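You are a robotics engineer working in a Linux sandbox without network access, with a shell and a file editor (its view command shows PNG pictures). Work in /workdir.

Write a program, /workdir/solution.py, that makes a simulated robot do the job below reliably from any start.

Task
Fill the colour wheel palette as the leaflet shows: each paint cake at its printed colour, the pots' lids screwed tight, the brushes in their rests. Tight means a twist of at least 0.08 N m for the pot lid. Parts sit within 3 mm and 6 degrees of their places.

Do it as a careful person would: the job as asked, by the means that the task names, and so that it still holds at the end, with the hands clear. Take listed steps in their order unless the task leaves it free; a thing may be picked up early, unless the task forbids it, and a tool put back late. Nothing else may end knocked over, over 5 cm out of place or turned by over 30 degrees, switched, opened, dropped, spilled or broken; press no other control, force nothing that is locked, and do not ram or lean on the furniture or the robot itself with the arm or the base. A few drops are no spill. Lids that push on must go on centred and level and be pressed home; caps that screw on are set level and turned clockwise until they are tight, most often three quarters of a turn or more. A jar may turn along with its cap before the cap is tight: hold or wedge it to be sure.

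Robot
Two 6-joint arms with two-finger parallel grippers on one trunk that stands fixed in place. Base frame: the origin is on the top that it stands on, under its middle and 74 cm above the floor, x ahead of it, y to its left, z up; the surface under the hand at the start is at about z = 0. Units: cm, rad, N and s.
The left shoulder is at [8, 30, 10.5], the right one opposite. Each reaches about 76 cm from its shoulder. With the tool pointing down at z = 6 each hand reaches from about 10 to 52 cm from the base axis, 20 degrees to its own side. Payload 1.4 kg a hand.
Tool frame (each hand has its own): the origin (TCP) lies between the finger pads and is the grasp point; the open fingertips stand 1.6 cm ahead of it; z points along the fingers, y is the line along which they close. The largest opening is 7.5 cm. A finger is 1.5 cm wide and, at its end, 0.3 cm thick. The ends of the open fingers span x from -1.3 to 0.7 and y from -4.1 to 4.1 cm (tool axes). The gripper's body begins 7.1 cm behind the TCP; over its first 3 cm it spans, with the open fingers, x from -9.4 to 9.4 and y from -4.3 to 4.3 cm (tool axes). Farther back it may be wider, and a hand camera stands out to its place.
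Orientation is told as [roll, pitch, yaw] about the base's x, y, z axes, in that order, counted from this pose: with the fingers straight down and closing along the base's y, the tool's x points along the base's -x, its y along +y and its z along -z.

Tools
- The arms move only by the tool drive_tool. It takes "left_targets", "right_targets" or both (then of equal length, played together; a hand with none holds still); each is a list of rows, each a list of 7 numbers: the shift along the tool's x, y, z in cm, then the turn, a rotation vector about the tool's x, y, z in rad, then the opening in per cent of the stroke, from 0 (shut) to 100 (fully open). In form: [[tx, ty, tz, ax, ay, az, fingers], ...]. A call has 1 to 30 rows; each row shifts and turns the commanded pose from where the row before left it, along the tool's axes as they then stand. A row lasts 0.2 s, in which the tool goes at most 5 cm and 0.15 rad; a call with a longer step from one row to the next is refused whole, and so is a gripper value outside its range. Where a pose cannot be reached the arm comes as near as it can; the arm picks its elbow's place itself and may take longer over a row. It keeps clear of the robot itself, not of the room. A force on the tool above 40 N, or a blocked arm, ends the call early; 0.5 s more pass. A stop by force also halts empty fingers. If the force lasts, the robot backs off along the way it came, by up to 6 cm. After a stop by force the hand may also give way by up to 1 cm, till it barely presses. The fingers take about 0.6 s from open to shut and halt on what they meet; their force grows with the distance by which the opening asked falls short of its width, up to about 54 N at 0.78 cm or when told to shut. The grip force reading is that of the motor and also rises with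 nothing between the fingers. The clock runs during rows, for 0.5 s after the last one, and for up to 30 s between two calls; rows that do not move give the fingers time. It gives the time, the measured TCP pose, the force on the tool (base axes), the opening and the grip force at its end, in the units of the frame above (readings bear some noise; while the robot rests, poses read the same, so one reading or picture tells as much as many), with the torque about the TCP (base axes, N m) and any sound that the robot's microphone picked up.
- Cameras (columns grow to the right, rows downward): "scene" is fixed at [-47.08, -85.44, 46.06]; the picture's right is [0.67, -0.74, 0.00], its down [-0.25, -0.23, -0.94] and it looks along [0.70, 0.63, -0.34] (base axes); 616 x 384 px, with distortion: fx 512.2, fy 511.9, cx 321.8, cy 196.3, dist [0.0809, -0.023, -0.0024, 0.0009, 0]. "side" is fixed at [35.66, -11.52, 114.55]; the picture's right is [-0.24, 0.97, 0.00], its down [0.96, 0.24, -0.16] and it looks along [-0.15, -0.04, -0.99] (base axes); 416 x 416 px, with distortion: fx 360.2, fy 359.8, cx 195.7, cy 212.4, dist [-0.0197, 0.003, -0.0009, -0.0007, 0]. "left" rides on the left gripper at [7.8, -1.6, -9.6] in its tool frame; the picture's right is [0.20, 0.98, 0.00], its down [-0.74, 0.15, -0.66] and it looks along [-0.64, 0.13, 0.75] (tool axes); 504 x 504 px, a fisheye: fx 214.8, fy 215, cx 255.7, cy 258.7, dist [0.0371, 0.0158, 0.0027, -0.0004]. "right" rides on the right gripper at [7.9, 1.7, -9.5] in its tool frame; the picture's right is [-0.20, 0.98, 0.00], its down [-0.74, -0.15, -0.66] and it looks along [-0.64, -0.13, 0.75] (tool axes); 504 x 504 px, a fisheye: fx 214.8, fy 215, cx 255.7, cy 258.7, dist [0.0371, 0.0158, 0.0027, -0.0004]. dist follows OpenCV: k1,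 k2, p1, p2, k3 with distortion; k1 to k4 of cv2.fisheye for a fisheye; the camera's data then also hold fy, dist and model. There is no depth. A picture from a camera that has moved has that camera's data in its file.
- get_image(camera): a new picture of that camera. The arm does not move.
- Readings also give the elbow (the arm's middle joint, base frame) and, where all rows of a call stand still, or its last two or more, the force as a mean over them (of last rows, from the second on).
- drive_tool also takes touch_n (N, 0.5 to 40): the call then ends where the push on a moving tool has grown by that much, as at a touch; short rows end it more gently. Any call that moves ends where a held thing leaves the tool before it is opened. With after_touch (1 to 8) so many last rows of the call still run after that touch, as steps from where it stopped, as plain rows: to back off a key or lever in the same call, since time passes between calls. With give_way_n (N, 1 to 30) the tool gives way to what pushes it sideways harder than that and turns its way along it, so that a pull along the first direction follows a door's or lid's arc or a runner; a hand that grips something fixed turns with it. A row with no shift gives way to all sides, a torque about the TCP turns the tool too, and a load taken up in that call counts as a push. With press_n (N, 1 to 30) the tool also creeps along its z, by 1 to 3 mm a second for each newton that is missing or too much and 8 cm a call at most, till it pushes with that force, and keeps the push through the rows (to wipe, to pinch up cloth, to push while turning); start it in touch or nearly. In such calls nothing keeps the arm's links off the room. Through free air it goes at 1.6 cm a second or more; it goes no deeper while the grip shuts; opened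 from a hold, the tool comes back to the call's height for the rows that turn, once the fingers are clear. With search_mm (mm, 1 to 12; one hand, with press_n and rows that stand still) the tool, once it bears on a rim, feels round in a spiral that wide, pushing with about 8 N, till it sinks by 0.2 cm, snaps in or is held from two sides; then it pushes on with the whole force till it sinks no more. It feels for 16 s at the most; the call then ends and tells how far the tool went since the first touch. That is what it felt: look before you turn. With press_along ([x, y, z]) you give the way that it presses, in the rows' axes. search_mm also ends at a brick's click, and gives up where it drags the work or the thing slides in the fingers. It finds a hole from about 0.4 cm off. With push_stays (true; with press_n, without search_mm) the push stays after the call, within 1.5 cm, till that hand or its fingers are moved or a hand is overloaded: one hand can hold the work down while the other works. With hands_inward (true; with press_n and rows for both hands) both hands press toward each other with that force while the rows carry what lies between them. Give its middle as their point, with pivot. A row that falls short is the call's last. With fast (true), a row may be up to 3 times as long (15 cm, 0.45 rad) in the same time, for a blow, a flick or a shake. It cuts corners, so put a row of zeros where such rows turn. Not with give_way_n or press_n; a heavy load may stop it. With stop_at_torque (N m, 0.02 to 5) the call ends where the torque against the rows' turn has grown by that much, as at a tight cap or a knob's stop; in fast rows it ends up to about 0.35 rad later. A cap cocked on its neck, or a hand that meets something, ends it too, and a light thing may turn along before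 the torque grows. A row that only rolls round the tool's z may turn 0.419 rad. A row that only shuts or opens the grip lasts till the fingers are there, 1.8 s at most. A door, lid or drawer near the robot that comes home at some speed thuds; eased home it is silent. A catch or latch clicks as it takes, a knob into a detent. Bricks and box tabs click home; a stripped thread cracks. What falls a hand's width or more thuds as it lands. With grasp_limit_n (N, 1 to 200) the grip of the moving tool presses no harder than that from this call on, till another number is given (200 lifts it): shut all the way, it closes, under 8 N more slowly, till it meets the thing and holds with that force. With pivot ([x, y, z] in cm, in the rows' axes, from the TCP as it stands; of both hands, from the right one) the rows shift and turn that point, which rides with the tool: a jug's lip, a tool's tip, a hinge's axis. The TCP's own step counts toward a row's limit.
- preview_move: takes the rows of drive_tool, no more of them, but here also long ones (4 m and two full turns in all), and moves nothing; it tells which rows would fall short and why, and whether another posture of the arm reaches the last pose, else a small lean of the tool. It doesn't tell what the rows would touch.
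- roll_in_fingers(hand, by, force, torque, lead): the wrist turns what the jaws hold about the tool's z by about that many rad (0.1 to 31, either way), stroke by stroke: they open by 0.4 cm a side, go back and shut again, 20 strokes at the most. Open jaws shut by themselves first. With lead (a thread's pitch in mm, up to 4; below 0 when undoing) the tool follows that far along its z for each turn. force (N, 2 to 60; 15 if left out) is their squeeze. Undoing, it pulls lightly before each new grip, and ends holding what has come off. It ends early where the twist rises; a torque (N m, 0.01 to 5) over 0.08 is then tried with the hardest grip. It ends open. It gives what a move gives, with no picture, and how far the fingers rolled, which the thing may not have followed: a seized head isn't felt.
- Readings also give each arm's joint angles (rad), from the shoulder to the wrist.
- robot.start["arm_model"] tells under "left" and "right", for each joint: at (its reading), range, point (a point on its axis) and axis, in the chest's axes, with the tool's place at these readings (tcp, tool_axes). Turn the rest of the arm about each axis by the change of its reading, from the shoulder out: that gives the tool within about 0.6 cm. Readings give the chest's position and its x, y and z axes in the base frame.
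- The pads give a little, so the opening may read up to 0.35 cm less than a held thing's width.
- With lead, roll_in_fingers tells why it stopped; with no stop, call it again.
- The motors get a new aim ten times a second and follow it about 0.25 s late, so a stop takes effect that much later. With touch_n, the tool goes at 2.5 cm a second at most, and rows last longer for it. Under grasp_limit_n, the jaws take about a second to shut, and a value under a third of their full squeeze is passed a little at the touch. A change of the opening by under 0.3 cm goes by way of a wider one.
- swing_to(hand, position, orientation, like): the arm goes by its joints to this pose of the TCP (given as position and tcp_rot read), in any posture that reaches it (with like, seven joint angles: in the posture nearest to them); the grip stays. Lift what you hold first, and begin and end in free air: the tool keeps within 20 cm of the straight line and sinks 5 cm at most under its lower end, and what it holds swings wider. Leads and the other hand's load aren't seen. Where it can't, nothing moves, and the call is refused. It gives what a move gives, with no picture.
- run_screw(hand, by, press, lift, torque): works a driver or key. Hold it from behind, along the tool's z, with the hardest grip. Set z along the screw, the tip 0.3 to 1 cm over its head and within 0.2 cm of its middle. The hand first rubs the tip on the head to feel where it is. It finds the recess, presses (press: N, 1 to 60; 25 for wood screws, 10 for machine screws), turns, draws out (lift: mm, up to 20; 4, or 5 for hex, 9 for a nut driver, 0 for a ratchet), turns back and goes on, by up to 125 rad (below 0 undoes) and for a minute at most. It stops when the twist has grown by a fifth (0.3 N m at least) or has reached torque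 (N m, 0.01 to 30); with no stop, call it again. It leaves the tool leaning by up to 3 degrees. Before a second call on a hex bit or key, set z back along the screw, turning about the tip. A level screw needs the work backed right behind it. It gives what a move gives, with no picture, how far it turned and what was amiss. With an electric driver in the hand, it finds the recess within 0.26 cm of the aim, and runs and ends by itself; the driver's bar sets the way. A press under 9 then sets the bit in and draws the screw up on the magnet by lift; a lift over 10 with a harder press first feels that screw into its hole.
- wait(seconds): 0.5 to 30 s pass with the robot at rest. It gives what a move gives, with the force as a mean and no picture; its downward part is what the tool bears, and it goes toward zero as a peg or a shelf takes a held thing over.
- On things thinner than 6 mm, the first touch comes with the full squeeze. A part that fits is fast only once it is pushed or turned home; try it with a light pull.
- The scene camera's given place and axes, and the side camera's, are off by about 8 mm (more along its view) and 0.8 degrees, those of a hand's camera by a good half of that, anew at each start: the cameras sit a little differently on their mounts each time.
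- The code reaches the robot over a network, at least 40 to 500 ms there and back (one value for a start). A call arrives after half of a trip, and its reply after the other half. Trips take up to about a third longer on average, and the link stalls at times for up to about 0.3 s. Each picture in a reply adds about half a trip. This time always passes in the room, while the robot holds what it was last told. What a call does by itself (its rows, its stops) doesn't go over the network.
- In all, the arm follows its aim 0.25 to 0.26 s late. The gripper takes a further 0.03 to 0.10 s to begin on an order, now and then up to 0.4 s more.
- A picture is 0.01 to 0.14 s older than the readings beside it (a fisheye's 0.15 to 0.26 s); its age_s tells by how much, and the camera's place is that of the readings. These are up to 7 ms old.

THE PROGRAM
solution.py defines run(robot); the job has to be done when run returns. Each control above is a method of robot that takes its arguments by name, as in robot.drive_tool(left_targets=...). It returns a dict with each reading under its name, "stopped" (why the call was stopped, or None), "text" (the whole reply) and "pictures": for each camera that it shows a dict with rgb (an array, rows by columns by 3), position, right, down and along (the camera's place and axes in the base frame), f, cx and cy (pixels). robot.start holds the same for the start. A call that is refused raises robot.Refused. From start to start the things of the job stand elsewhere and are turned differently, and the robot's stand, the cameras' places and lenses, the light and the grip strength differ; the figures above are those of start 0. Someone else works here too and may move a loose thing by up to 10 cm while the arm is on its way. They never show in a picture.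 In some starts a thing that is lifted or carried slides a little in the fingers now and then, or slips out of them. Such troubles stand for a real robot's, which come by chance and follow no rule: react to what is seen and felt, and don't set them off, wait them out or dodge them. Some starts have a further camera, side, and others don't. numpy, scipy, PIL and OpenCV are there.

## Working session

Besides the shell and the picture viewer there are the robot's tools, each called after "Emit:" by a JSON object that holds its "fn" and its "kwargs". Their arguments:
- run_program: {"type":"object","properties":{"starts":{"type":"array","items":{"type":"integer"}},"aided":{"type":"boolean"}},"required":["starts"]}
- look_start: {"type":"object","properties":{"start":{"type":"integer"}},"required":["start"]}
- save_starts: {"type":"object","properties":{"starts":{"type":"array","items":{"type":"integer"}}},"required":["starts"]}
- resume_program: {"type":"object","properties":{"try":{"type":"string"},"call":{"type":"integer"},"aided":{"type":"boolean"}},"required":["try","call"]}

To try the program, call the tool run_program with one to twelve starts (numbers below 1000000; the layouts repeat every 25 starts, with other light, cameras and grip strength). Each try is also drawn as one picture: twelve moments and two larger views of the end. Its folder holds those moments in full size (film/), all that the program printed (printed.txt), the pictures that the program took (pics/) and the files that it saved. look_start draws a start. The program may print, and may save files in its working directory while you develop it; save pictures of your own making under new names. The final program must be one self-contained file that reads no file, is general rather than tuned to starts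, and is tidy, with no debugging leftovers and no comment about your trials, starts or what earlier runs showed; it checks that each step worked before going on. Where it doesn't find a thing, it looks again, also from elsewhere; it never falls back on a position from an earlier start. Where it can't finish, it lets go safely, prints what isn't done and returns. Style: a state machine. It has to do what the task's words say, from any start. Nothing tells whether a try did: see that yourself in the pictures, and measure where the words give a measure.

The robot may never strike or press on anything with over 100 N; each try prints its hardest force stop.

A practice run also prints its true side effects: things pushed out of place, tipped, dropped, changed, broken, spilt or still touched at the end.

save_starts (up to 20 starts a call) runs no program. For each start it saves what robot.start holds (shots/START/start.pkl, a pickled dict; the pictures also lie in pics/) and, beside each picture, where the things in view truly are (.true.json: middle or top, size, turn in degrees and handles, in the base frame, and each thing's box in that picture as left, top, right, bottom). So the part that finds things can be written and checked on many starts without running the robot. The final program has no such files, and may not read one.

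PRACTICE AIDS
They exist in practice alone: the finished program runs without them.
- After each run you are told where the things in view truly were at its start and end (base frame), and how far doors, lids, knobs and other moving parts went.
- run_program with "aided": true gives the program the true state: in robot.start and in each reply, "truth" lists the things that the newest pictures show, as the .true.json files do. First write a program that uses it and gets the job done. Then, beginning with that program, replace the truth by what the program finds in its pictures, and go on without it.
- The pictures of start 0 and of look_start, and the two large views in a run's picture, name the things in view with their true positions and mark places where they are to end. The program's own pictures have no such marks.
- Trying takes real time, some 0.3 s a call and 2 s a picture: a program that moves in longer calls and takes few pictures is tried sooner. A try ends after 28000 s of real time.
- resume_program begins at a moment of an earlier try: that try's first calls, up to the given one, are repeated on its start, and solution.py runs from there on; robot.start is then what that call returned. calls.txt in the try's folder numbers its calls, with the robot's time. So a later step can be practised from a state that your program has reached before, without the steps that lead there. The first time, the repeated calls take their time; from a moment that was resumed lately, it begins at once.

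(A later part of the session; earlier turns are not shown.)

```bash
cd /workdir; cat src/a_head.py src/b_shapes.py src/c_models.py
```

```text
"""Fill the colour wheel palette as its leaflet shows."""
import itertools
import math

import cv2
import numpy as np
from scipy.optimize import least_squares, linear_sum_assignment
from scipy.sparse.csgraph import dijkstra
from scipy.spatial.transform import Rotation

# ------------------------------------------------------------------ geometry (cm, rad)

UP = np.array([0.0, 0.0, 1.0])
TOOL_DOWN = np.diag([-1.0, 1.0, -1.0])


def turn(vector):
    return Rotation.from_rotvec(vector).as_matrix()


def turn_of(matrix):
    return Rotation.from_matrix(matrix).as_rotvec()


def about(axis, angle):
    """Rotation matrices about a coordinate axis, for any array of angles."""
    angle = np.asarray(angle, float)
    i, j = (axis + 1) % 3, (axis + 2) % 3
    m = np.zeros(angle.shape + (3, 3))
    m[..., axis, axis] = 1.0
    m[..., i, i] = m[..., j, j] = np.cos(angle)
    m[..., j, i] = np.sin(angle)
    m[..., i, j] = -m[..., j, i]
    return m


def pose(position=(0.0, 0.0, 0.0), rotation=None):
    position = np.asarray(position, float)
    rotation = np.eye(3) if rotation is None else rotation
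    m = np.zeros(np.broadcast_shapes(position.shape[:-1], rotation.shape[:-2]) + (4, 4))
    m[..., :3, :3], m[..., :3, 3], m[..., 3, 3] = rotation, position, 1.0
    return m


def flat(x, y, z=0.0, yaw=0.0):
    return pose((x, y, z), about(2, yaw))


def inv(m):
    return np.linalg.inv(m)


def carry(m, points):
    """Points of a pose's frame, in the frame that the pose is given in."""
    moved = np.asarray(points, float) @ np.swapaxes(m[..., :3, :3], -1, -2)
    return moved + (m[:3, 3] if m.ndim == 2 else m[..., None, :3, 3])


def shifted(m, shift):
    m = m.copy()
    m[..., :3, 3] += shift
    return m


def nudged(m, step):
    """A pose moved by a shift and a turn along its own axes."""
    return m @ pose(step[:3], turn(step[3:]))


def between(a, b):
    """The step that takes pose a to pose b."""
    m = inv(a) @ b
    return np.r_[m[:3, 3], turn_of(m[:3, :3])]


def yaw_of(m):
    return math.atan2(m[1, 0] - m[0, 1], m[0, 0] + m[1, 1])


def tilt_of(m):
    return math.acos(np.clip(m[2, 2], -1.0, 1.0))


def wrapped(angle, period=2 * math.pi):
    return (angle + period / 2) % period - period / 2


def norm(v):
    return np.linalg.norm(v, axis=-1)


def unit(v):
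    return v / (norm(v)[..., None] + 1e-12)


class Solids:
    """Prisms on rounded rectangles: (pose, half length, half width, corner radius, low, high)."""

    def __init__(self, items=()):
        self.items = list(items)
        sizes = np.array([item[1:] for item in self.items], float).reshape(-1, 5)
        frames = np.array([item[0] @ flat(0, 0, (item[4] + item[5]) / 2) for item in self.items])
        self.frames = frames.reshape(-1, 4, 4)
        self.half = np.c_[sizes[:, :2], (sizes[:, 4] - sizes[:, 3]) / 2]
        self.corner = sizes[:, 2]

    def gap_to(self, k, points):
        """Signed distance of points from the k-th solid."""
        local = np.abs((points - self.frames[k, :3, 3]) @ self.frames[k, :3, :3]) - self.half[k]
        x, y, z = local[..., 0] + self.corner[k], local[..., 1] + self.corner[k], local[..., 2]
        side = (np.hypot(np.maximum(x, 0), np.maximum(y, 0))
                + np.minimum(np.maximum(x, y), 0) - self.corner[k])
        return np.hypot(np.maximum(side, 0), np.maximum(z, 0)) + np.minimum(np.maximum(side, z), 0)

    def gap(self, points, limit=8.0):
        """Distance of points from the nearest solid, told up to the limit."""
        listed = points.reshape(-1, 3)
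        x, y, z = listed.T.copy()
        gaps = np.full(len(listed), limit)
        for k, frame in enumerate(self.frames):
            middle, reach = frame[:3, 3], np.abs(frame[:3, :3]) @ self.half[k] + limit
            near = np.flatnonzero((abs(x - middle[0]) < reach[0]) & (abs(y - middle[1]) < reach[1])
                                  & (abs(z - middle[2]) < reach[2]))
            if len(near):
                gaps[near] = np.minimum(gaps[near], self.gap_to(k, listed[near]))
        return gaps.reshape(points.shape[:-1])

    def hide(self, eye, points, margin=0.12):
        """Which points lie behind a solid, seen from the eye."""
        hidden = np.zeros(len(points), bool)
        far = norm(points - eye)
        rays = unit(points - eye)
        for k, frame in enumerate(self.frames):
            reach = norm(self.half[k]) + margin
            nearest = rays @ (frame[:3, 3] - eye)
            miss = norm(eye + rays * nearest[:, None] - frame[:3, 3])
            some = np.flatnonzero((miss < reach) & (nearest - reach < far) & ~hidden)
            if len(some):
                steps = nearest[some, None] + np.linspace(-reach, reach, int(reach * 5) + 3)
                steps = np.minimum(steps, far[some, None] - 0.25)
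                hidden[some] = self.gap_to(k, eye + rays[some, None] * steps[..., None]).min(1) < margin
        return hidden


def outline(a, b, corner, spacing=0.35):
    """Points round a rounded rectangle, with their outward normals."""
    points, normals = [], []
    arc = max(1, round(corner * math.pi / 2 / spacing))
    for quarter in range(4):
        ahead, aside = (a, b) if quarter % 2 == 0 else (b, a)
        spin = about(2, quarter * math.pi / 2)
        count = round(2 * (aside - corner) / spacing)
        for t in (np.arange(count) + 0.5) / max(count, 1):
            points.append(spin @ (ahead, (2 * t - 1) * (aside - corner), 0))
            normals.append(spin[:, 0])
        for angle in (np.arange(arc) + 0.5) / arc * math.pi / 2:
            normal = np.array([math.cos(angle), math.sin(angle), 0])
            points.append(spin @ ((ahead - corner, aside - corner, 0) + corner * normal))
            normals.append(spin @ normal)
    return np.array(points), np.array(normals)


class Shape:
    """The edges that a thing shows, and the room that it takes.

    An edge is a row of: point, direction, the side on which the thing lies, and the normal of a
    face that has to look at the eye for the edge to show (or zero).
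    """

    def __init__(self, bright=False):
        self.bright = bright
        self.lines = np.zeros((0, 4, 3))
        self.walls, self.solids = [], []

    def add(self, points, along, inward, facing=(0, 0, 0)):
        rows = np.stack(np.broadcast_arrays(points, along, inward, facing), -2)
        self.lines = np.concatenate([self.lines, rows.reshape(-1, 4, 3)])
        return self

    def top(self, a, b, corner, z, at=(0, 0), side=1, spacing=0.35):
        points, normals = outline(a, b, corner, spacing)
        return self.add(points + (*at, z), np.cross(UP, normals), -side * normals)

    def foot(self, a, b, corner, z, spacing=0.35):
        points, normals = outline(a, b, corner, spacing)
        return self.add(points + (0, 0, z), np.cross(UP, normals), UP, normals)

    def rim(self, a, b, corner, wall, z, at=(0, 0), spacing=0.5):
        self.top(a, b, corner, z, at, -1, spacing)
        return self.top(a + wall, b + wall, corner + wall, z, at, 1, spacing)

    def wall(self, a, b, corner, low, high):
        self.walls.append((*outline(a, b, corner, 0.05), np.arange(low + 0.2, high - 0.1, 0.25)))
        return self

    def solid(self, a, b, corner, low, high, frame=None):
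        self.solids.append((np.eye(4) if frame is None else frame, a, b, corner, low, high))
        return self

    def solids_at(self, place):
        return [(place @ item[0],) + item[1:] for item in self.solids]

    def edges(self, eye):
        """The edges that show from the eye, which is given in the thing's frame."""
        facing = self.lines[:, 3]
        rows = [self.lines[((unit(eye - self.lines[:, 0]) * facing).sum(1) > 0.1) | ~facing.any(1), :3]]
        for points, normals, heights in self.walls:
            seen = ((eye - points) * normals).sum(1) > 0
            for k in np.flatnonzero(seen != np.roll(seen, 1)):
                inward = unit(np.cross(UP, eye - points[k]))
                inward *= -np.sign(inward @ points[k])
                rows.append([(points[k] + z * UP, UP, inward) for z in heights])
        rows = np.concatenate(rows)
        if len(self.solids) > 1 and not self.bright:
            rows = rows[~Solids(self.solids).hide(eye, rows[:, 0], -0.1)]
        return rows


class Spindle(Shape):
    """A thin round thing along x, given by (x, radius) pairs, with marks across it."""

    def __init__(self, profile, marks):
        super().__init__()
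        self.profile, self.marks = np.array(profile), marks

    def radius(self, x):
        return np.interp(x, *self.profile.T)

    def edges(self, eye):
        axis, rows = np.array([1.0, 0, 0]), []
        toward = unit(eye * (0, 1, 1))
        across = np.cross(axis, toward)
        for x in np.arange(self.profile[0, 0] + 0.3, self.profile[-1, 0] - 0.3, 0.35):
            slope = (self.radius(x + 0.1) - self.radius(x - 0.1)) / 0.2
            rows += [(x * axis + s * self.radius(x) * across, axis + s * slope * across, -s * across)
                     for s in (1, -1)]
        for x, side in self.marks:
            for angle in np.linspace(-0.7, 0.7, 7):
                c, s = math.cos(angle), math.sin(angle)
                rows.append((x * axis + self.radius(x) * (c * toward + s * across),
                             c * across - s * toward, side * axis))
        return np.array(rows)


# ------------------------------------------------------------------ the hand and the kit

FINGER_FRONT, FINGER_END = 0.65, 1.6
FINGER_THICK = ((-5.5, -3.6, -2.4, -1.4, 1.3, 1.6), (2.5, 1.68, 1.16, 0.72, 0.26, 0.22))
FINGER_BACK = ((-5.0, -2.4, -0.8, 0.6, 1.3, 1.6), (-9.0, -4.15, -2.5, -1.44, -0.7, -0.55))
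FULL_OPENING = 7.5


def finger_shape(opening):
    """The outline of the open fingers; they are darker than what lies behind them."""
    shape = Shape(bright=True)
    for side in (1, -1):
        outer = [(FINGER_FRONT, opening / 2 + np.interp(z, *FINGER_THICK), z) for z in (1.3, -1.4, -2.4, -3.6)]
        inner = [(x, opening / 2 + y, z) for x, y, z in
                 ((-0.62, 0.0, 1.3), (-1.44, 0.02, 0.6), (-2.5, 0.04, -0.8), (-4.15, 0.19, -2.4))]
        for line, outward in ((outer, side), (inner, -side)):
            line = np.array(line) * (1, side, 1)
            for a, b in zip(line, line[1:]):
                count = round(norm(b - a) / 0.25)
                shape.add(a + np.outer((np.arange(count) + 0.5) / count, b - a), unit(b - a), (0, outward, 0))
        shape.add([(0.5, side * (opening / 2 + 0.15), FINGER_END)] * 2, (0, 1, 0), (0.5, 0, 0.7))
    return shape


BOARD_HALF, BOARD_TOP = (16.5, 14.2), 1.2
WHEEL = np.array([-5.0, 2.2])
WHEEL_COLOURS = ("red", "orange", "yellow", "green", "teal", "blue", "purple", "pink")
WELLS = {name: WHEEL + 7.2 * np.array([math.cos(k * math.pi / 4), math.sin(k * math.pi / 4)])
         for k, name in enumerate(WHEEL_COLOURS)}
WELLS.update(black=WHEEL + (8.8, 8.8), white=WHEEL + (-8.8, 8.8),
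             grey=WHEEL + (-8.8, -8.8), brown=WHEEL + (8.8, -8.8))
POT_SOCKETS = ((11.8, 10.0), (11.8, 2.2))
SPONGE_SOCKET = (11.8, -5.2)
BRUSH_RESTS = ((-3.5, -10.05), (-3.5, -12.55))


def palette_shape():
    shape = Shape(bright=True)
    points, normals = outline(BOARD_HALF[0] - 0.08, BOARD_HALF[1] - 0.08, 0.3, 0.8)
    shape.add(points + (0, 0, BOARD_TOP - 0.08), np.cross(UP, normals), -normals, -normals)
    shape.add(points + (0, 0, 0.08), np.cross(UP, normals), UP, normals)
    shape.top(4.68, 4.68, 4.68, BOARD_TOP, WHEEL, -1, 0.6)
    for name, well in WELLS.items():
        shape.rim(1.94, 1.94, 1.94, 0.23, BOARD_TOP + 0.7, well)
        if name in ("black", "brown"):
            shape.top(0.8, 0.8, 0.8, BOARD_TOP, well, -1)
    shape.rim(2.82, 2.82, 2.82, 0.27, BOARD_TOP + 0.7, WHEEL)
    for socket in POT_SOCKETS:
        shape.rim(2.34, 2.34, 0.05, 0.23, BOARD_TOP + 1.4, socket)
    shape.rim(2.74, 1.85, 0.05, 0.23, BOARD_TOP + 0.8, SPONGE_SOCKET)
    shape.solid(*BOARD_HALF, 0.0, 0.0, BOARD_TOP)
    for well in WELLS.values():
        shape.solid(2.17, 2.17, 2.17, BOARD_TOP, BOARD_TOP + 0.7, flat(*well))
    shape.solid(3.1, 3.1, 3.1, BOARD_TOP, BOARD_TOP + 0.7, flat(*WHEEL))
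    for socket in POT_SOCKETS:
        shape.solid(2.6, 2.6, 0.0, BOARD_TOP, BOARD_TOP + 1.4, flat(*socket))
    shape.solid(3.0, 2.1, 0.0, BOARD_TOP, BOARD_TOP + 0.8, flat(*SPONGE_SOCKET))
    for (x, y), end in itertools.product(BRUSH_RESTS, (-4.0, 4.0)):
        shape.solid(0.3, 0.95, 0.0, BOARD_TOP, BOARD_TOP + 1.2, flat(x + end, y))
    return shape


def leaflet_shape():
    """The leaning sheet: its foot runs along x, and it leans back toward y."""
    shape = Shape(bright=True)
    sheet = pose((0, 0, 0.35), about(0, math.radians(60))) @ flat(0, 14.9)
    points, normals = outline(21.15, 14.9, 0.05, 0.6)
    normals = normals @ sheet[:3, :3].T
    shape.add(carry(sheet, points), np.cross(sheet[:3, 2], normals), -normals)
    return shape.solid(21.3, 15.2, 0.0, -1.0, 0.3, sheet).solid(21.3, 9.0, 0.0, 0.0, 0.5, flat(0, 9.0))


def block(a, b, corner, height):
    shape = Shape().top(a, b, corner, height, spacing=0.25).foot(a, b, corner, 0.0, 0.25)
    return shape.wall(a, b, corner, 0.0, height).solid(a, b, corner, 0.0, height)


def cake_shape():
    shape = Shape().top(1.7, 1.7, 1.7, 1.8, spacing=0.2).foot(1.72, 1.72, 1.72, 0.55, 0.25)
    return shape.wall(1.7, 1.7, 1.7, 0.55, 1.8).solid(1.75, 1.75, 1.75, 0.0, 1.8)


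def pot_shape():
    shape = block(2.2, 2.2, 0.5, 3.6).top(1.73, 1.73, 1.73, 4.97, spacing=0.25)
    shape.top(1.38, 1.38, 1.38, 4.97, side=-1, spacing=0.25)
    return shape.wall(1.75, 1.75, 1.75, 3.6, 5.0).solid(1.75, 1.75, 1.75, 3.6, 5.0)


def brush_shape():
    """A brush about its middle, with the bristles toward x."""
    profile = ((-9.0, 0.2), (-7.0, 0.42), (-5.0, 0.5), (5.2, 0.5), (7.4, 0.36), (8.0, 0.4), (9.0, 0.02))
    shape = Spindle(profile, ((5.2, -1), (7.4, 1), (-9.0, 1)))
    return shape.solid(0.5, 0.5, 0.5, -9.0, 9.0, pose(rotation=about(1, math.pi / 2)))


PALETTE, LEAFLET = palette_shape(), leaflet_shape()
BRUSH_STAND = Shape().solid(5.0, 3.2, 0.0, 0.0, 0.4)
BRUSH_STAND.solid(0.3, 2.6, 0.0, 0.0, 1.7, flat(4.0, 0)).solid(0.3, 2.6, 0.0, 0.0, 1.7, flat(-4.0, 0))
STAND_HEIGHT, STAND_SPACING = 1.5, 3.15


class Kind:
    """A kind of part: its shape, the turns that leave it as it is, and the ways to hold it."""

    def __init__(self, name, shape, turns, width, tips, rim, ways=(0.0,), axis=2):
        self.name, self.shape, self.width, self.tips, self.rim, self.ways = name, shape, width, tips, rim, ways
        self.turns = pose(rotation=about(axis, turns))
        self.round = axis == 2 and len(turns) > 4
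        frame, a, b, corner, low, high = shape.solids[0]
        ring = outline(a, b, corner, 0.9)[0]
        levels = np.linspace(low, high, max(2, round((high - low) / 1.5)))
        self.hull = carry(frame, np.concatenate([ring + z * UP for z in levels]))
        self.middle = self.hull.mean(0)

    def grip(self, pitch, way):
        """The tool's pose in the part's frame, with the fingers' lowest corner at its set height."""
        corner = 0.0 if pitch == 0 else FINGER_FRONT * abs(math.sin(pitch))
        fingers = pose((self.tips + corner) * UP, about(2, way) @ about(1, -pitch) @ TOOL_DOWN)
        along = min(0.45 * math.tan(pitch), 0.6)
        return flat(0, 0, 0, way) @ flat(along, 0, 0, -way) @ fingers @ flat(0, 0, -FINGER_END)


ALL_ROUND = np.radians(np.arange(0, 360, 10))
CAKE = Kind("cake", cake_shape(), ALL_ROUND, 3.4, 0.85, 0.7)
DISH = Kind("dish", block(2.7, 2.7, 2.7, 2.0).top(2.38, 2.38, 2.38, 2.0, side=-1, spacing=0.25),
            ALL_ROUND, 5.4, 0.9, 0.7)
SPONGE = Kind("sponge", block(2.55, 1.7, 0.2, 2.15), (0.0, math.pi), 3.4, 1.0, 0.8, (0.0, math.pi / 2))
POT = Kind("pot", pot_shape(), np.radians((0, 90, 180, 270)), 4.4, 1.9, 1.4)
LID = Kind("lid", block(2.07, 2.07, 2.07, 1.5), ALL_ROUND, 4.15, 0.35, 0.6)
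BRUSH = Kind("brush", brush_shape(), np.radians(np.arange(-45, 46, 5)), 1.0, -0.5, 0.7, (0.0, math.pi), axis=0)
```

```bash
cd /workdir; cat src/d_vision.py src/e_kinematics.py
```

```text
# ------------------------------------------------------------------ pictures

class View:
    """A picture of a hand's camera, with the poses of the camera and the tool."""

    def __init__(self, picture, side, linkage, joints, opening):
        self.side, self.joints, self.opening = side, joints, opening
        self.aim(linkage)
        self.focal = np.array([picture["f"], picture["fy"]], float)
        self.middle = np.array([picture["cx"], picture["cy"]], float)
        self.dist = np.asarray(picture["dist"], float)
        self.rgb = cv2.GaussianBlur(np.asarray(picture["rgb"], np.float32), (0, 0), 0.7)

    def aim(self, linkage):
        self.tool = linkage.tool(self.joints)
        self.camera = self.tool @ linkage.mount

    @property
    def eye(self):
        return self.camera[:3, 3]

    def pixels(self, points):
        local = (points - self.eye) @ self.camera[:3, :3]
        off = np.hypot(local[..., 0], local[..., 1]) + 1e-9
        angle = np.minimum(np.arctan2(off, local[..., 2]), 1.6)
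        bent = angle * np.polyval(np.r_[self.dist[::-1], 1.0], angle ** 2)
        return self.middle + self.focal * local[..., :2] * (bent / off)[..., None]

    def colours(self, pixels):
        listed = np.asarray(pixels, np.float32).reshape(-1, 2)
        padded = np.resize(listed, (math.ceil(len(listed) / 512) or 1, 512, 2))
        found = cv2.remap(self.rgb, padded, None, cv2.INTER_CUBIC)
        return np.maximum(found.reshape(-1, 3)[:len(listed)], 0).reshape(pixels.shape[:-1] + (3,))

    def framed(self, points):
        return in_frame(self.camera, points)

    def shows(self, points, margin=0.15):
        """Which points lie in the picture and not behind the hand."""
        into_tool = inv(self.tool)
        return self.framed(points) & past_hand(carry(into_tool, self.eye), carry(into_tool, points),
                                               self.opening, margin)


def in_frame(camera, points):
    return unit(points - camera[:3, 3]) @ camera[:3, 2] > math.cos(1.05)


def past_hand(eye, points, opening, margin):
    """Which points the hand leaves in sight; all is given in the tool's frame."""
    rays, inner = points - eye, opening / 2 - margin
    shown = np.ones(points.shape[:-1], bool)
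    for axis, level in ((0, FINGER_FRONT + margin), (1, inner), (1, -inner)):
        share = (level - eye[axis]) / np.where(rays[..., axis] == 0, 1e-9, rays[..., axis])
        x, y, z = np.moveaxis(eye + rays * share[..., None], -1, 0)
        finger = ((x < FINGER_FRONT + margin + 0.01) & (z < FINGER_END + margin)
                  & (x > np.interp(z, *FINGER_BACK) - margin) & (abs(y) > inner - 0.01)
                  & (abs(y) < inner + np.interp(z, *FINGER_THICK) + 2 * margin))
        body = (axis == 0) & (z < -4.0) & (abs(y) < 8.5)
        shown &= ~((finger | body) & (share > 0) & (share < 1))
    return shown


class Fit:
    """A pose found in a picture, with the share and number of its edges that the picture bears out."""

    def __init__(self, place, share=0.0, count=0, spread=None):
        self.place, self.share, self.count = place, share, count
        self.spread = np.full(6, np.inf) if spread is None else spread


def edge_candidates(view, points, along, inward, reach, bright):
    """Steps in colour across each model edge: their distances and strengths, and the lines' normals."""
    pixels = view.pixels(points)
    tangent = unit(view.pixels(points + 0.02 * along) - pixels)
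    normal = tangent[:, ::-1] * (1, -1)
    normal *= np.where(((view.pixels(points + 0.02 * inward) - pixels) * normal).sum(1) < 0, -1, 1)[:, None]
    offsets = np.arange(-reach - 1, reach + 3.1, 0.5)
    line = pixels[:, None] + offsets[:, None] * normal[:, None]
    colour = sum(view.colours(line + s * tangent[:, None]) for s in (-1.2, 0, 1.2)) / 3
    change = (colour[:, 2:] - colour[:, :-2]) / (colour[:, 1:-1].mean(2, keepdims=True) / 2
                                                 + colour.mean((1, 2), keepdims=True) / 2 + 20)
    level = change.mean(2)
    step = level if bright else np.hypot(level, 1.2 * norm(change - level[..., None]))
    before, here, after = step[:, :-6], step[:, 1:-5], step[:, 2:-4]
    peak = (here > before) & (here >= after) & (here > (0.012 if bright else 0.018))
    distance = offsets[2:-6] + 0.25 * (before - after) / np.minimum(before - 2 * here + after, -1e-6)
    strength = peak * np.minimum(here / (0.06 if bright else 0.12), 1.0)
    if not bright:
        own = unit(np.median(colour[:, -4:], axis=(0, 1)) + 10)
        strength *= 0.25 + 0.75 * np.exp(-(norm(unit(colour[:, 6:-2] + 10) - own) / 0.2) ** 2)
    return pixels, normal, np.where(peak, distance, 0.0), strength


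def fit_shape(view, shape, start, slack, blockers=None, reach=6.0, prior=None, margin=0.15):
    """Move a shape from its start till its edges lie on those of the picture.

    slack tells how far it may well be off the prior pose, along and about its own axes.
    """
    prior = start if prior is None else prior
    stiffness = np.diag(1.0 / np.square(slack))
    place, scales = start, [reach * 0.6 ** k for k in range(6) if reach * 0.6 ** k > 2.2] + [2.0, 2.0]
    for scale in scales:
        rows = shape.edges(carry(inv(place), view.eye))
        points = carry(place, rows[:, 0])
        shown = view.shows(points, margin) if margin is not None else view.framed(points)
        if blockers is not None:
            shown &= ~blockers.hide(view.eye, points)
        if shown.sum() < 10:
            return Fit(start)
        rows, points = rows[shown], points[shown]
        pixels, normal, distance, strength = edge_candidates(
            view, points, rows[:, 1] @ place[:3, :3].T, rows[:, 2] @ place[:3, :3].T,
            math.ceil(scale), shape.bright)
        slope = np.stack([((view.pixels(points + 0.01 * axis) - pixels) * normal).sum(1) / 0.01
                          for axis in place[:3, :3].T], 1)
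        jacobian = np.c_[slope, np.cross(rows[:, 0], slope)]
        astray, step = between(prior, place), np.zeros(6)
        for width in scale * np.array([0.7, 0.55, 0.45, 0.4]):
            left = distance - (jacobian @ step)[:, None]
            liking = strength * np.exp(-0.5 * (left / width) ** 2)
            best = liking.argmax(1), np.arange(len(left))
            left, liking = left.T[best], liking.T[best]
            weighted = jacobian.T * liking / width ** 2
            hessian = weighted @ jacobian + stiffness
            step += np.linalg.solve(hessian, weighted @ left - stiffness @ (astray + step))
        place = nudged(place, step)
    good = (abs(left) < 0.9) & (liking > 0.05)
    return Fit(place, good.mean(), int(good.sum()), np.sqrt(np.diag(np.linalg.inv(hessian))))


def edge_steps(view, shape, starts, blockers=None, margin=0.15):
    """For many like poses: the step in colour across each edge, whether it shows, and its pixel."""
    middle = starts[len(starts) // 2]
    rows = shape.edges(carry(inv(middle), view.eye))
    if blockers is not None:
        rows = rows[~blockers.hide(view.eye, carry(middle, rows[:, 0]))]
    rows = rows[::max(1, len(rows) // 200)]
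    points = carry(starts, rows[:, 0])
    pixels = view.pixels(points)
    normal = unit(view.pixels(carry(starts, rows[:, 0] + 0.02 * rows[:, 1])) - pixels)[..., ::-1] * (1, -1)
    inward = view.pixels(carry(starts, rows[:, 0] + 0.02 * rows[:, 2])) - pixels
    normal *= np.sign((inward * normal).sum(-1))[..., None]
    inside, outside = view.colours(pixels + 1.3 * normal), view.colours(pixels - 1.3 * normal)
    change = (inside - outside) / ((inside + outside).mean(-1, keepdims=True) / 2 + 20)
    step = np.clip((change.mean(-1) if shape.bright else norm(change) / 2) / 0.15, -0.5, 1)
    return step, view.shows(points, margin) if margin is not None else view.framed(points), pixels


def likeliest(view, shape, starts, blockers=None, keep=3, margin=0.15):
    """Of many like poses, those few that lay a shape's edges on the strongest steps in colour."""
    step, shown, pixels = edge_steps(view, shape, starts, blockers, margin)
    score = (step * shown).sum(1) / (shown.sum(1) + 0.2 * shown.shape[1] + 1)
    chosen = []
    for k in np.argsort(-score):
        if all(norm(pixels[k] - pixels[j]).sum() > 3 * shown.shape[1] for j in chosen):
            chosen.append(k)
            if len(chosen) == keep:
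                break
    return starts[chosen]


def spread_round(place, **ranges):
    """Poses on a grid about a pose: x, y, z, yaw and so on, each as (farthest, step) in its axes."""
    axes = []
    for name in ("x", "y", "z", "roll", "pitch", "yaw"):
        farthest, step = ranges.get(name, (0, 1))
        axes.append(step * np.arange(-round(farthest / step), round(farthest / step) + 1))
    grid = np.array(list(itertools.product(*axes)), float)
    return place @ pose(grid[:, :3], turn(grid[:, 3:]))



# ------------------------------------------------------------------ the arms' geometry

SIDES = {"right": 1, "left": -1}
SHOULDER, UPPER_ARM, FOREARM, FOREARM_BEND = (2.066, 0.0, 10.435), 26.422, 25.158, -0.2408
WRIST, HAND = 7.347, (4.404, 0.0, 16.66)


def link_frames(joints):
    """Frames of the upper arm, forearm, wrist and tool, seen from the arm's foot."""
    q = np.moveaxis(np.asarray(joints, float), -1, 0)
    upper = pose(rotation=about(2, q[0])) @ pose(SHOULDER, about(1, q[1]))
    fore = upper @ pose(UPPER_ARM * UP, about(1, q[2] + FOREARM_BEND))
    wrist = fore @ pose(FOREARM * UP, about(1, q[3] - FOREARM_BEND))
    return upper, fore, wrist, wrist @ pose(WRIST * UP, about(0, q[4]) @ about(2, q[5])) @ pose(HAND)


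def solve_joints(tool):
    """Joint angles, elbow up, for tool poses seen from the arm's foot; nan where out of reach."""
    knuckle = tool[..., :3, 3] - tool[..., :3, :3] @ np.array(HAND)
    swing = np.arctan2(knuckle[..., 1], knuckle[..., 0])
    m = about(2, -swing) @ tool[..., :3, :3]
    lean = np.arctan2(m[..., 0, 2], m[..., 2, 2]) % (2 * math.pi)
    out = norm(knuckle[..., :2]) - SHOULDER[0] - WRIST * np.sin(lean)
    up = knuckle[..., 2] - SHOULDER[2] - WRIST * np.cos(lean)
    cosine = (out ** 2 + up ** 2 - UPPER_ARM ** 2 - FOREARM ** 2) / (2 * UPPER_ARM * FOREARM)
    bend = np.arccos(np.where(abs(cosine) <= 1, cosine, np.nan))
    lift = np.arctan2(out, up) - np.arctan2(FOREARM * np.sin(bend), UPPER_ARM + FOREARM * np.cos(bend))
    elbow = bend - FOREARM_BEND
    return np.stack([swing, lift, elbow, lean - lift - elbow, -np.arcsin(np.clip(m[..., 1, 2], -1, 1)),
                     np.arctan2(m[..., 1, 0], m[..., 1, 1])], -1)


class Linkage:
    """An arm as it truly stands: its readings are off by what the pictures show."""

    DOUBT = np.r_[[0.025] * 6, [0.3] * 3, [0.012] * 3, [0.008] * 3]

    def __init__(self, side):
        sign = SIDES[side]
        self.foot = flat(6.0, -30.0 * sign)
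        self.low = np.array([-2.58 if sign > 0 else -3.01, -1.53, 0.04, -1.53, -1.53, -2.05])
        self.high = np.array([3.01 if sign > 0 else 2.58, 2.05, 3.05, 1.53, 1.53, 2.05])
        self.lens = pose((7.8, 1.64 * sign, -9.65),
                         turn((-0.515, -0.633, 1.69) if sign > 0 else (-0.599, -0.488, 1.304)))
        self.set_errors(np.zeros(len(self.DOUBT)))

    def set_errors(self, errors):
        """Offsets of the joints, of the foot, and of the camera's bearing."""
        self.errors, self.offsets = errors, errors[:6]
        self.base = nudged(self.foot, errors[6:12])
        self.mount = pose(rotation=turn(errors[12:])) @ self.lens

    def frames(self, joints):
        return [self.base @ frame for frame in link_frames(joints + self.offsets)]

    def tool(self, joints):
        return self.frames(joints)[-1]

    def joints(self, tool):
        return solve_joints(inv(self.base) @ tool) - self.offsets

    def room(self, joints):
        """How far the joints are from their nearest stop; below zero where they cannot be set."""
        return np.nan_to_num(np.minimum(joints - self.low, self.high - joints).min(-1), nan=-1.0)


def reading_pose(reply, side):
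    roll, pitch, yaw = reply[side + "_tcp_rot"]
    return pose(reply[side + "_position"], about(2, yaw) @ about(1, pitch) @ about(0, roll) @ TOOL_DOWN)


class Sighting:
    """Some points of the palette, and where the camera saw them at some joint readings."""

    def __init__(self, view, place):
        points = PALETTE.edges(carry(inv(place), view.eye))[:, 0]
        points = points[view.shows(carry(place, points))]
        chosen = [points[0]]
        for _ in range(7):
            chosen.append(points[norm(points[:, None] - np.array(chosen)).min(1).argmax()])
        self.side, self.joints, self.points = view.side, view.joints, np.array(chosen)
        self.rays = unit(carry(inv(view.camera) @ place, self.points))

    def misfit(self, linkage, place):
        camera = linkage.tool(self.joints) @ linkage.mount
        return unit(carry(inv(camera) @ place, self.points)) - self.rays


def calibrate(linkages, sightings, palette):
    """Set the arms' errors so that all sightings agree; gives the palette's pose."""
    count = len(Linkage.DOUBT)

    def misfit(values):
        for k, side in enumerate(SIDES):
            linkages[side].set_errors(values[k * count:(k + 1) * count] * Linkage.DOUBT)
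        place = flat(values[-3], values[-2], 0.0, values[-1])
        seen = np.array([s.misfit(linkages[s.side], place) for s in sightings]) / 0.004
        tamed = seen / (1 + np.square(seen).mean((1, 2), keepdims=True)) ** 0.25
        return np.r_[tamed.ravel(), values[:-3]]

    start = np.r_[np.concatenate([linkages[side].errors / Linkage.DOUBT for side in SIDES]),
                  palette[:2, 3], yaw_of(palette)]
    values = least_squares(misfit, start, max_nfev=20, xtol=1e-4, ftol=1e-4).x
    misfit(values)
    return flat(values[-3], values[-2], 0.0, values[-1])


def find_lens(views, lens):
    """The camera's true place on the hand, from the outline of the open fingers."""
    found = []
    for view in views:
        shape = finger_shape(view.opening)
        start = view.camera @ inv(lens)
        starts = likeliest(view, shape, spread_round(start, x=(1.2, 0.2), y=(1.2, 0.15), z=(1.2, 0.3)), margin=None)
        fits = [fit_shape(view, shape, s, [0.5] * 3 + [0.004] * 3, reach=5, margin=None) for s in starts]
        best = max(fits, key=lambda fit: fit.share)
        found.append((best.share, between(lens, inv(best.place) @ view.camera)))
    good = max(share for share, _ in found) - 0.15
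    return nudged(lens, np.median([step for share, step in found if share >= good], axis=0))
```

```bash
cd /workdir; cat src/f_paths.py src/g_arm.py
```

```text
# ------------------------------------------------------------------ keeping clear

class Setback(Exception):
    """A step did not go as it should."""


FIXTURES = [(np.eye(4), 5.8, 5.8, 5.8, 0.0, 4.5), (np.eye(4), 4.5, 4.5, 4.5, 0.0, 9.5),
            (pose(8.0 * UP, about(1, -0.3)), 2.4, 2.4, 2.4, 0.0, 70.0)]
FIXTURES += [item for y in (-30.0, 30.0) for item in ((flat(6.0, y), 3.7, 10.0, 0.0, 0.0, 0.3),
                                                      (flat(6.0, y), 4.6, 4.6, 4.6, 0.0, 13.0))]


def finger_balls(opening):
    balls = []
    for z in (1.47, 1.1, 0.6, 0.0, -0.8, -1.7, -2.8, -4.0, -5.4):
        radius, back = np.interp(z, *FINGER_THICK) / 2, np.interp(z, *FINGER_BACK)
        count = math.ceil((FINGER_FRONT - back) / max(0.55, 3.2 * radius)) + 1
        balls += [(x, side * (opening / 2 + radius), z, radius) for side in (1, -1)
                  for x in np.linspace(back + radius, FINGER_FRONT - radius, count)]
    return np.array(balls)


class Body:
    """An arm as balls (x, y, z, radius) that ride on its links, with what it holds."""

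    UPPER = np.array([(0, 0, z, radius) for z, radius in ((13, 4.3), (17.5, 4.5), (22, 5.2), (26.4, 5.8))])
    FORE = np.array([(0, 0, z, 4.4) for z in (6, 11, 16, 21, 25.2)])
    WRIST = np.array([(-5.0, 0, 7.3, 4.0), (-7.5, 0, 7.3, 4.0), (0, 0, 4.0, 4.0)])
    RAIL = [(x, y, -7.4, 2.3) for x in (-7.6, -4.4, -1.0) for y in (-2.6, 0.0, 2.6)]
    BARREL = [(-4.4, 0, z, 3.7) for z in (-10.5, -13.5, -16.7)]

    def __init__(self, linkage, opening, load=None):
        self.linkage = linkage
        aside = linkage.lens[1, 3]
        camera = [(8.4, aside * 1.05, -10.3, 1.9), (5.0, aside * 0.8, -11.0, 1.3), (1.8, aside * 0.5, -11.4, 1.5)]
        held = np.zeros((0, 4)) if load is None else np.c_[load, np.zeros(len(load))]
        self.groups = (self.UPPER, self.FORE, self.WRIST,
                       np.concatenate([self.RAIL, self.BARREL, camera, finger_balls(opening), held]))
        self.radii = np.concatenate([group[:, 3] for group in self.groups])

    def centres(self, joints):
        frames = self.linkage.frames(joints)
        return np.concatenate([carry(f, group[:, :3]) for f, group in zip(frames, self.groups)], -2)

    def solids(self, joints):
        """The arm as a few upright cans, for the other arm to keep clear of."""
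        big = self.radii > 1.0
        return [(pose(centre), radius, radius, radius, -radius, radius)
                for centre, radius in zip(self.centres(joints)[big], self.radii[big])]

    def gaps(self, joints, solids):
        """Each ball's gap to the solids, the table and the arm's own upper link."""
        centres = self.centres(joints)
        gaps = np.minimum(solids.gap(centres, 10.0), centres[..., 2])
        hand = len(self.UPPER) + len(self.FORE) + len(self.WRIST)
        local = carry(inv(self.linkage.frames(joints)[0]), centres[..., hand:, :])
        local[..., 2] -= np.clip(local[..., 2], 0.0, UPPER_ARM)
        gaps[..., hand:] = np.minimum(gaps[..., hand:], norm(local) - 4.2)
        return gaps - self.radii

    def clearance(self, joints, solids):
        return self.gaps(joints, solids).min(-1)


JOINT_WEIGHTS = np.array([35.0, 35.0, 30.0, 18.0, 14.0, 7.0])
JOINT_MARGIN = 0.05


def moved_joints(linkage, joints, shift):
    """Joints for a shift of the tool; where the wrist is at its stop, the tool leans instead."""
    found = linkage.joints(shifted(linkage.tool(joints), shift))
    return np.clip(found, linkage.low + JOINT_MARGIN, linkage.high - JOINT_MARGIN)


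def waypoints(linkage, joints, other):
    """Postures above a posture and drawn in from it, also swung round to another one's side."""
    outward = (linkage.tool(joints)[:3, 3] - linkage.base[:3, 3]) * (1, 1, 0)
    radius, found = norm(outward), []
    for rise, limits in ((2, (0, 99)), (4, (0, 99)), (7, (0, 99)), (3, (0, radius - 4)), (6, (0, radius - 9)),
                         (5, (24, 32)), (9, (24, 32)), (8, (18, 21)), (12, (18, 21)), (8, (12, 14))):
        change = np.clip(radius, *limits) - radius
        via = moved_joints(linkage, joints, unit(outward) * change + rise * UP)
        found += [via, np.r_[other[0], via[1:]]]
    return [via for via in found if linkage.room(via) > 0]


def find_route(body, start, goal, solids, margin=1.8):
    """The shortest clear way through a few waypoints, as a list of joint angles."""
    linkage = body.linkage
    nodes = np.array([start, goal] + waypoints(linkage, start, goal) + waypoints(linkage, goal, start))
    ends, end_gaps = linkage.tool(nodes[:2])[:, :3, 3], body.gaps(nodes[:2], solids)

    def clear(joints):
        away = norm(linkage.tool(joints)[:, None, :3, 3] - ends)
        needed = np.minimum((end_gaps - 0.25 + 0.2 * away[..., None]).min(1), margin)
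        return (body.gaps(joints, solids) > needed).all(1)

    nodes = nodes[clear(nodes)]
    costs = norm((nodes[:, None] - nodes) * JOINT_WEIGHTS) + 4.0
    checked = set()
    while True:
        lengths, before = dijkstra(costs, indices=0, return_predecessors=True)
        if not np.isfinite(lengths[1]):
            raise Setback("no clear way for the arm")
        order = [1]
        while order[0]:
            order.insert(0, before[order[0]])
        for a, b in zip(order, order[1:]):
            if (a, b) not in checked:
                if not clear(np.linspace(nodes[a], nodes[b], int(costs[a, b] / 1.5) + 3)).all():
                    costs[a, b] = costs[b, a] = np.inf
                    break
                checked.add((a, b))
        else:
            return list(nodes[order[1:]])


# ------------------------------------------------------------------ moving an arm

class Arm:
    """Drives one arm by its joints, leading each by as much as its friction holds it back."""

    FRICTION = np.array([0.005, 0.015, 0.014, 0.010, 0.011, 0.011])

    def __init__(self, robot, side):
        self.robot, self.side = robot, side
        self.nominal, self.linkage = Linkage(side), Linkage(side)
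        self.fingers = 100.0
        self.part = self.hold = None
        self.read(robot.start)
        self.aim = self.joints.copy()
        self.forget_leads()

    def forget_leads(self):
        """Leads at which the joints begin to move, backward and forward, while nothing better is known."""
        self.leads = np.array([-self.FRICTION, self.FRICTION])

    def read(self, reply):
        self.joints = self.nominal.joints(reading_pose(reply, self.side))
        self.opening = reply[self.side + "_opening"]

    @property
    def tool(self):
        return self.linkage.tool(self.joints)

    def body(self):
        load = None if self.part is None else carry(self.hold, self.part.kind.hull)
        return Body(self.linkage, self.opening, load)

    def look(self):
        picture = self.robot.get_image(camera=self.side)["pictures"][self.side]
        return View(picture, self.side, self.linkage, self.joints, self.opening)

    def rows_to(self, aim, pace):
        """Rows that take the command along the joints' straight way to a new aim."""
        poses = self.nominal.tool(np.linspace(self.aim, aim, 9))
        steps = np.array([between(a, b) for a, b in zip(poses, poses[1:])])
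        count = max(1, math.ceil(8 * max(norm(steps[:, :3]).max() / pace, norm(steps[:, 3:]).max() / 0.14)))
        poses = self.nominal.tool(np.linspace(self.aim, aim, count + 1))
        self.aim = aim
        return [[*map(float, between(a, b)), self.fingers] for a, b in zip(poses, poses[1:])]

    def still(self, count=1):
        return [[0.0] * 6 + [self.fingers]] * count

    def drive(self, rows, **options):
        for first in range(0, len(rows), 30):
            reply = self.robot.drive_tool(**{self.side + "_targets": rows[first:first + 30]}, **options)
            self.read(reply)
            if reply["stopped"]:
                self.aim = self.joints.copy()
                raise Setback("the %s arm was stopped: %s" % (self.side, reply["stopped"]))

    def follow(self, path, pace, pause=False):
        """Go through a list of joint angles; gives the way each joint was last told to turn."""
        here, sense, rows = self.joints, np.zeros(6), []
        for there in path:
            moving = abs(there - here) > 0.0007
            sense = np.where(moving, np.sign(there - here), sense)
            lead = np.where(moving, np.where(sense > 0, self.leads[1], self.leads[0]), self.aim - here)
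            if pace < 2 and abs(here + lead - self.aim).max() > 0.004 and abs(there - here).max() > 0.015:
                rows += self.rows_to(here + lead, 4.5)
            rows += self.rows_to(np.clip(there + lead, self.nominal.low, self.nominal.high), pace)
            rows += self.still(int(pause))
            here = there
        self.drive(rows + self.still(1 - int(pause)))
        return sense

    def creep(self, path, pace=1.5):
        """Follow a short path slowly, and learn from where it ends how much lead the joints need."""
        before = self.joints
        sense = self.follow(path, pace)
        stuck = (self.joints - before) * sense < 0.0004 if len(path) == 1 else False
        needed = np.clip(self.aim - self.joints + stuck * sense * 0.25 * self.FRICTION,
                         -self.FRICTION - 0.03, self.FRICTION + 0.03)
        self.leads = np.where([sense < 0, sense > 0], needed, self.leads)

    def miss(self, goal):
        """How far the fingertips are from where they are at the goal, and the turn that is left."""
        tips = flat(0, 0, FINGER_END)
        now, then = self.tool @ tips, self.linkage.tool(goal) @ tips
        return then[:3, 3] - now[:3, 3], norm(between(now, then)[3:])

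    def settle(self, goal, within=0.05, tries=8):
        """Correct the joints till the tool is at the goal."""
        for _ in range(tries):
            shift, angle = self.miss(goal)
            if norm(shift) < within and angle < 0.012:
                break
            self.creep([goal])

    def slide(self, shift, pace=1.0):
        """Shift the tool along a straight line; gives the joints at its end."""
        count = math.ceil(norm(shift) / 1.5)
        path = [moved_joints(self.linkage, self.joints, shift * k / count) for k in range(1, count + 1)]
        path = [joints for joints in path if np.isfinite(joints).all()] or [self.joints]
        self.creep(path, pace)
        return path[-1]

    def travel(self, goal, solids):
        route = find_route(self.body(), self.joints, goal, solids)
        self.forget_leads()
        self.follow(route, 4.5 if self.part is None else 3.5, True)

    def open_to(self, opening):
        self.fingers = float(np.clip(100 * opening / FULL_OPENING, 0, 100))

    def shut(self, force):
        self.fingers = 0.0
        self.drive(self.still(3), grasp_limit_n=force)


def outlooks(side, count=7000):
    """A wide choice of tool poses from which a hand's camera looks down on the table."""
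    draw = np.random.default_rng(SIDES[side] + 1).uniform
    swing, radius = draw(-2.4, 2.4, count), draw(12, 56, count)
    rotation = (about(2, swing) @ about(1, math.pi - draw(-0.4, 0.8, count))
                @ about(0, draw(-0.35, 0.35, count)) @ about(2, draw(-1.8, 1.8, count)))
    position = np.c_[radius * np.cos(swing), radius * np.sin(swing), draw(8, 20, count)]
    linkage = Linkage(side)
    joints = solve_joints(pose(position, rotation))
    downward = (rotation @ linkage.lens[:3, 2])[:, 2] < -0.3
    return joints[downward & (linkage.room(joints) > 0.08)]


def sharpness(linkage, joints, points):
    """For each posture and point: the cm of table per pixel with which the camera would see it."""
    tools = linkage.tool(joints)
    local = carry(inv(tools), points)
    shown = in_frame(linkage.mount, local) & past_hand(linkage.mount[:3, 3], local, FULL_OPENING, 0.8)
    return np.where(shown, grain((tools @ linkage.mount)[:, None, :3, 3], points), np.inf)
```

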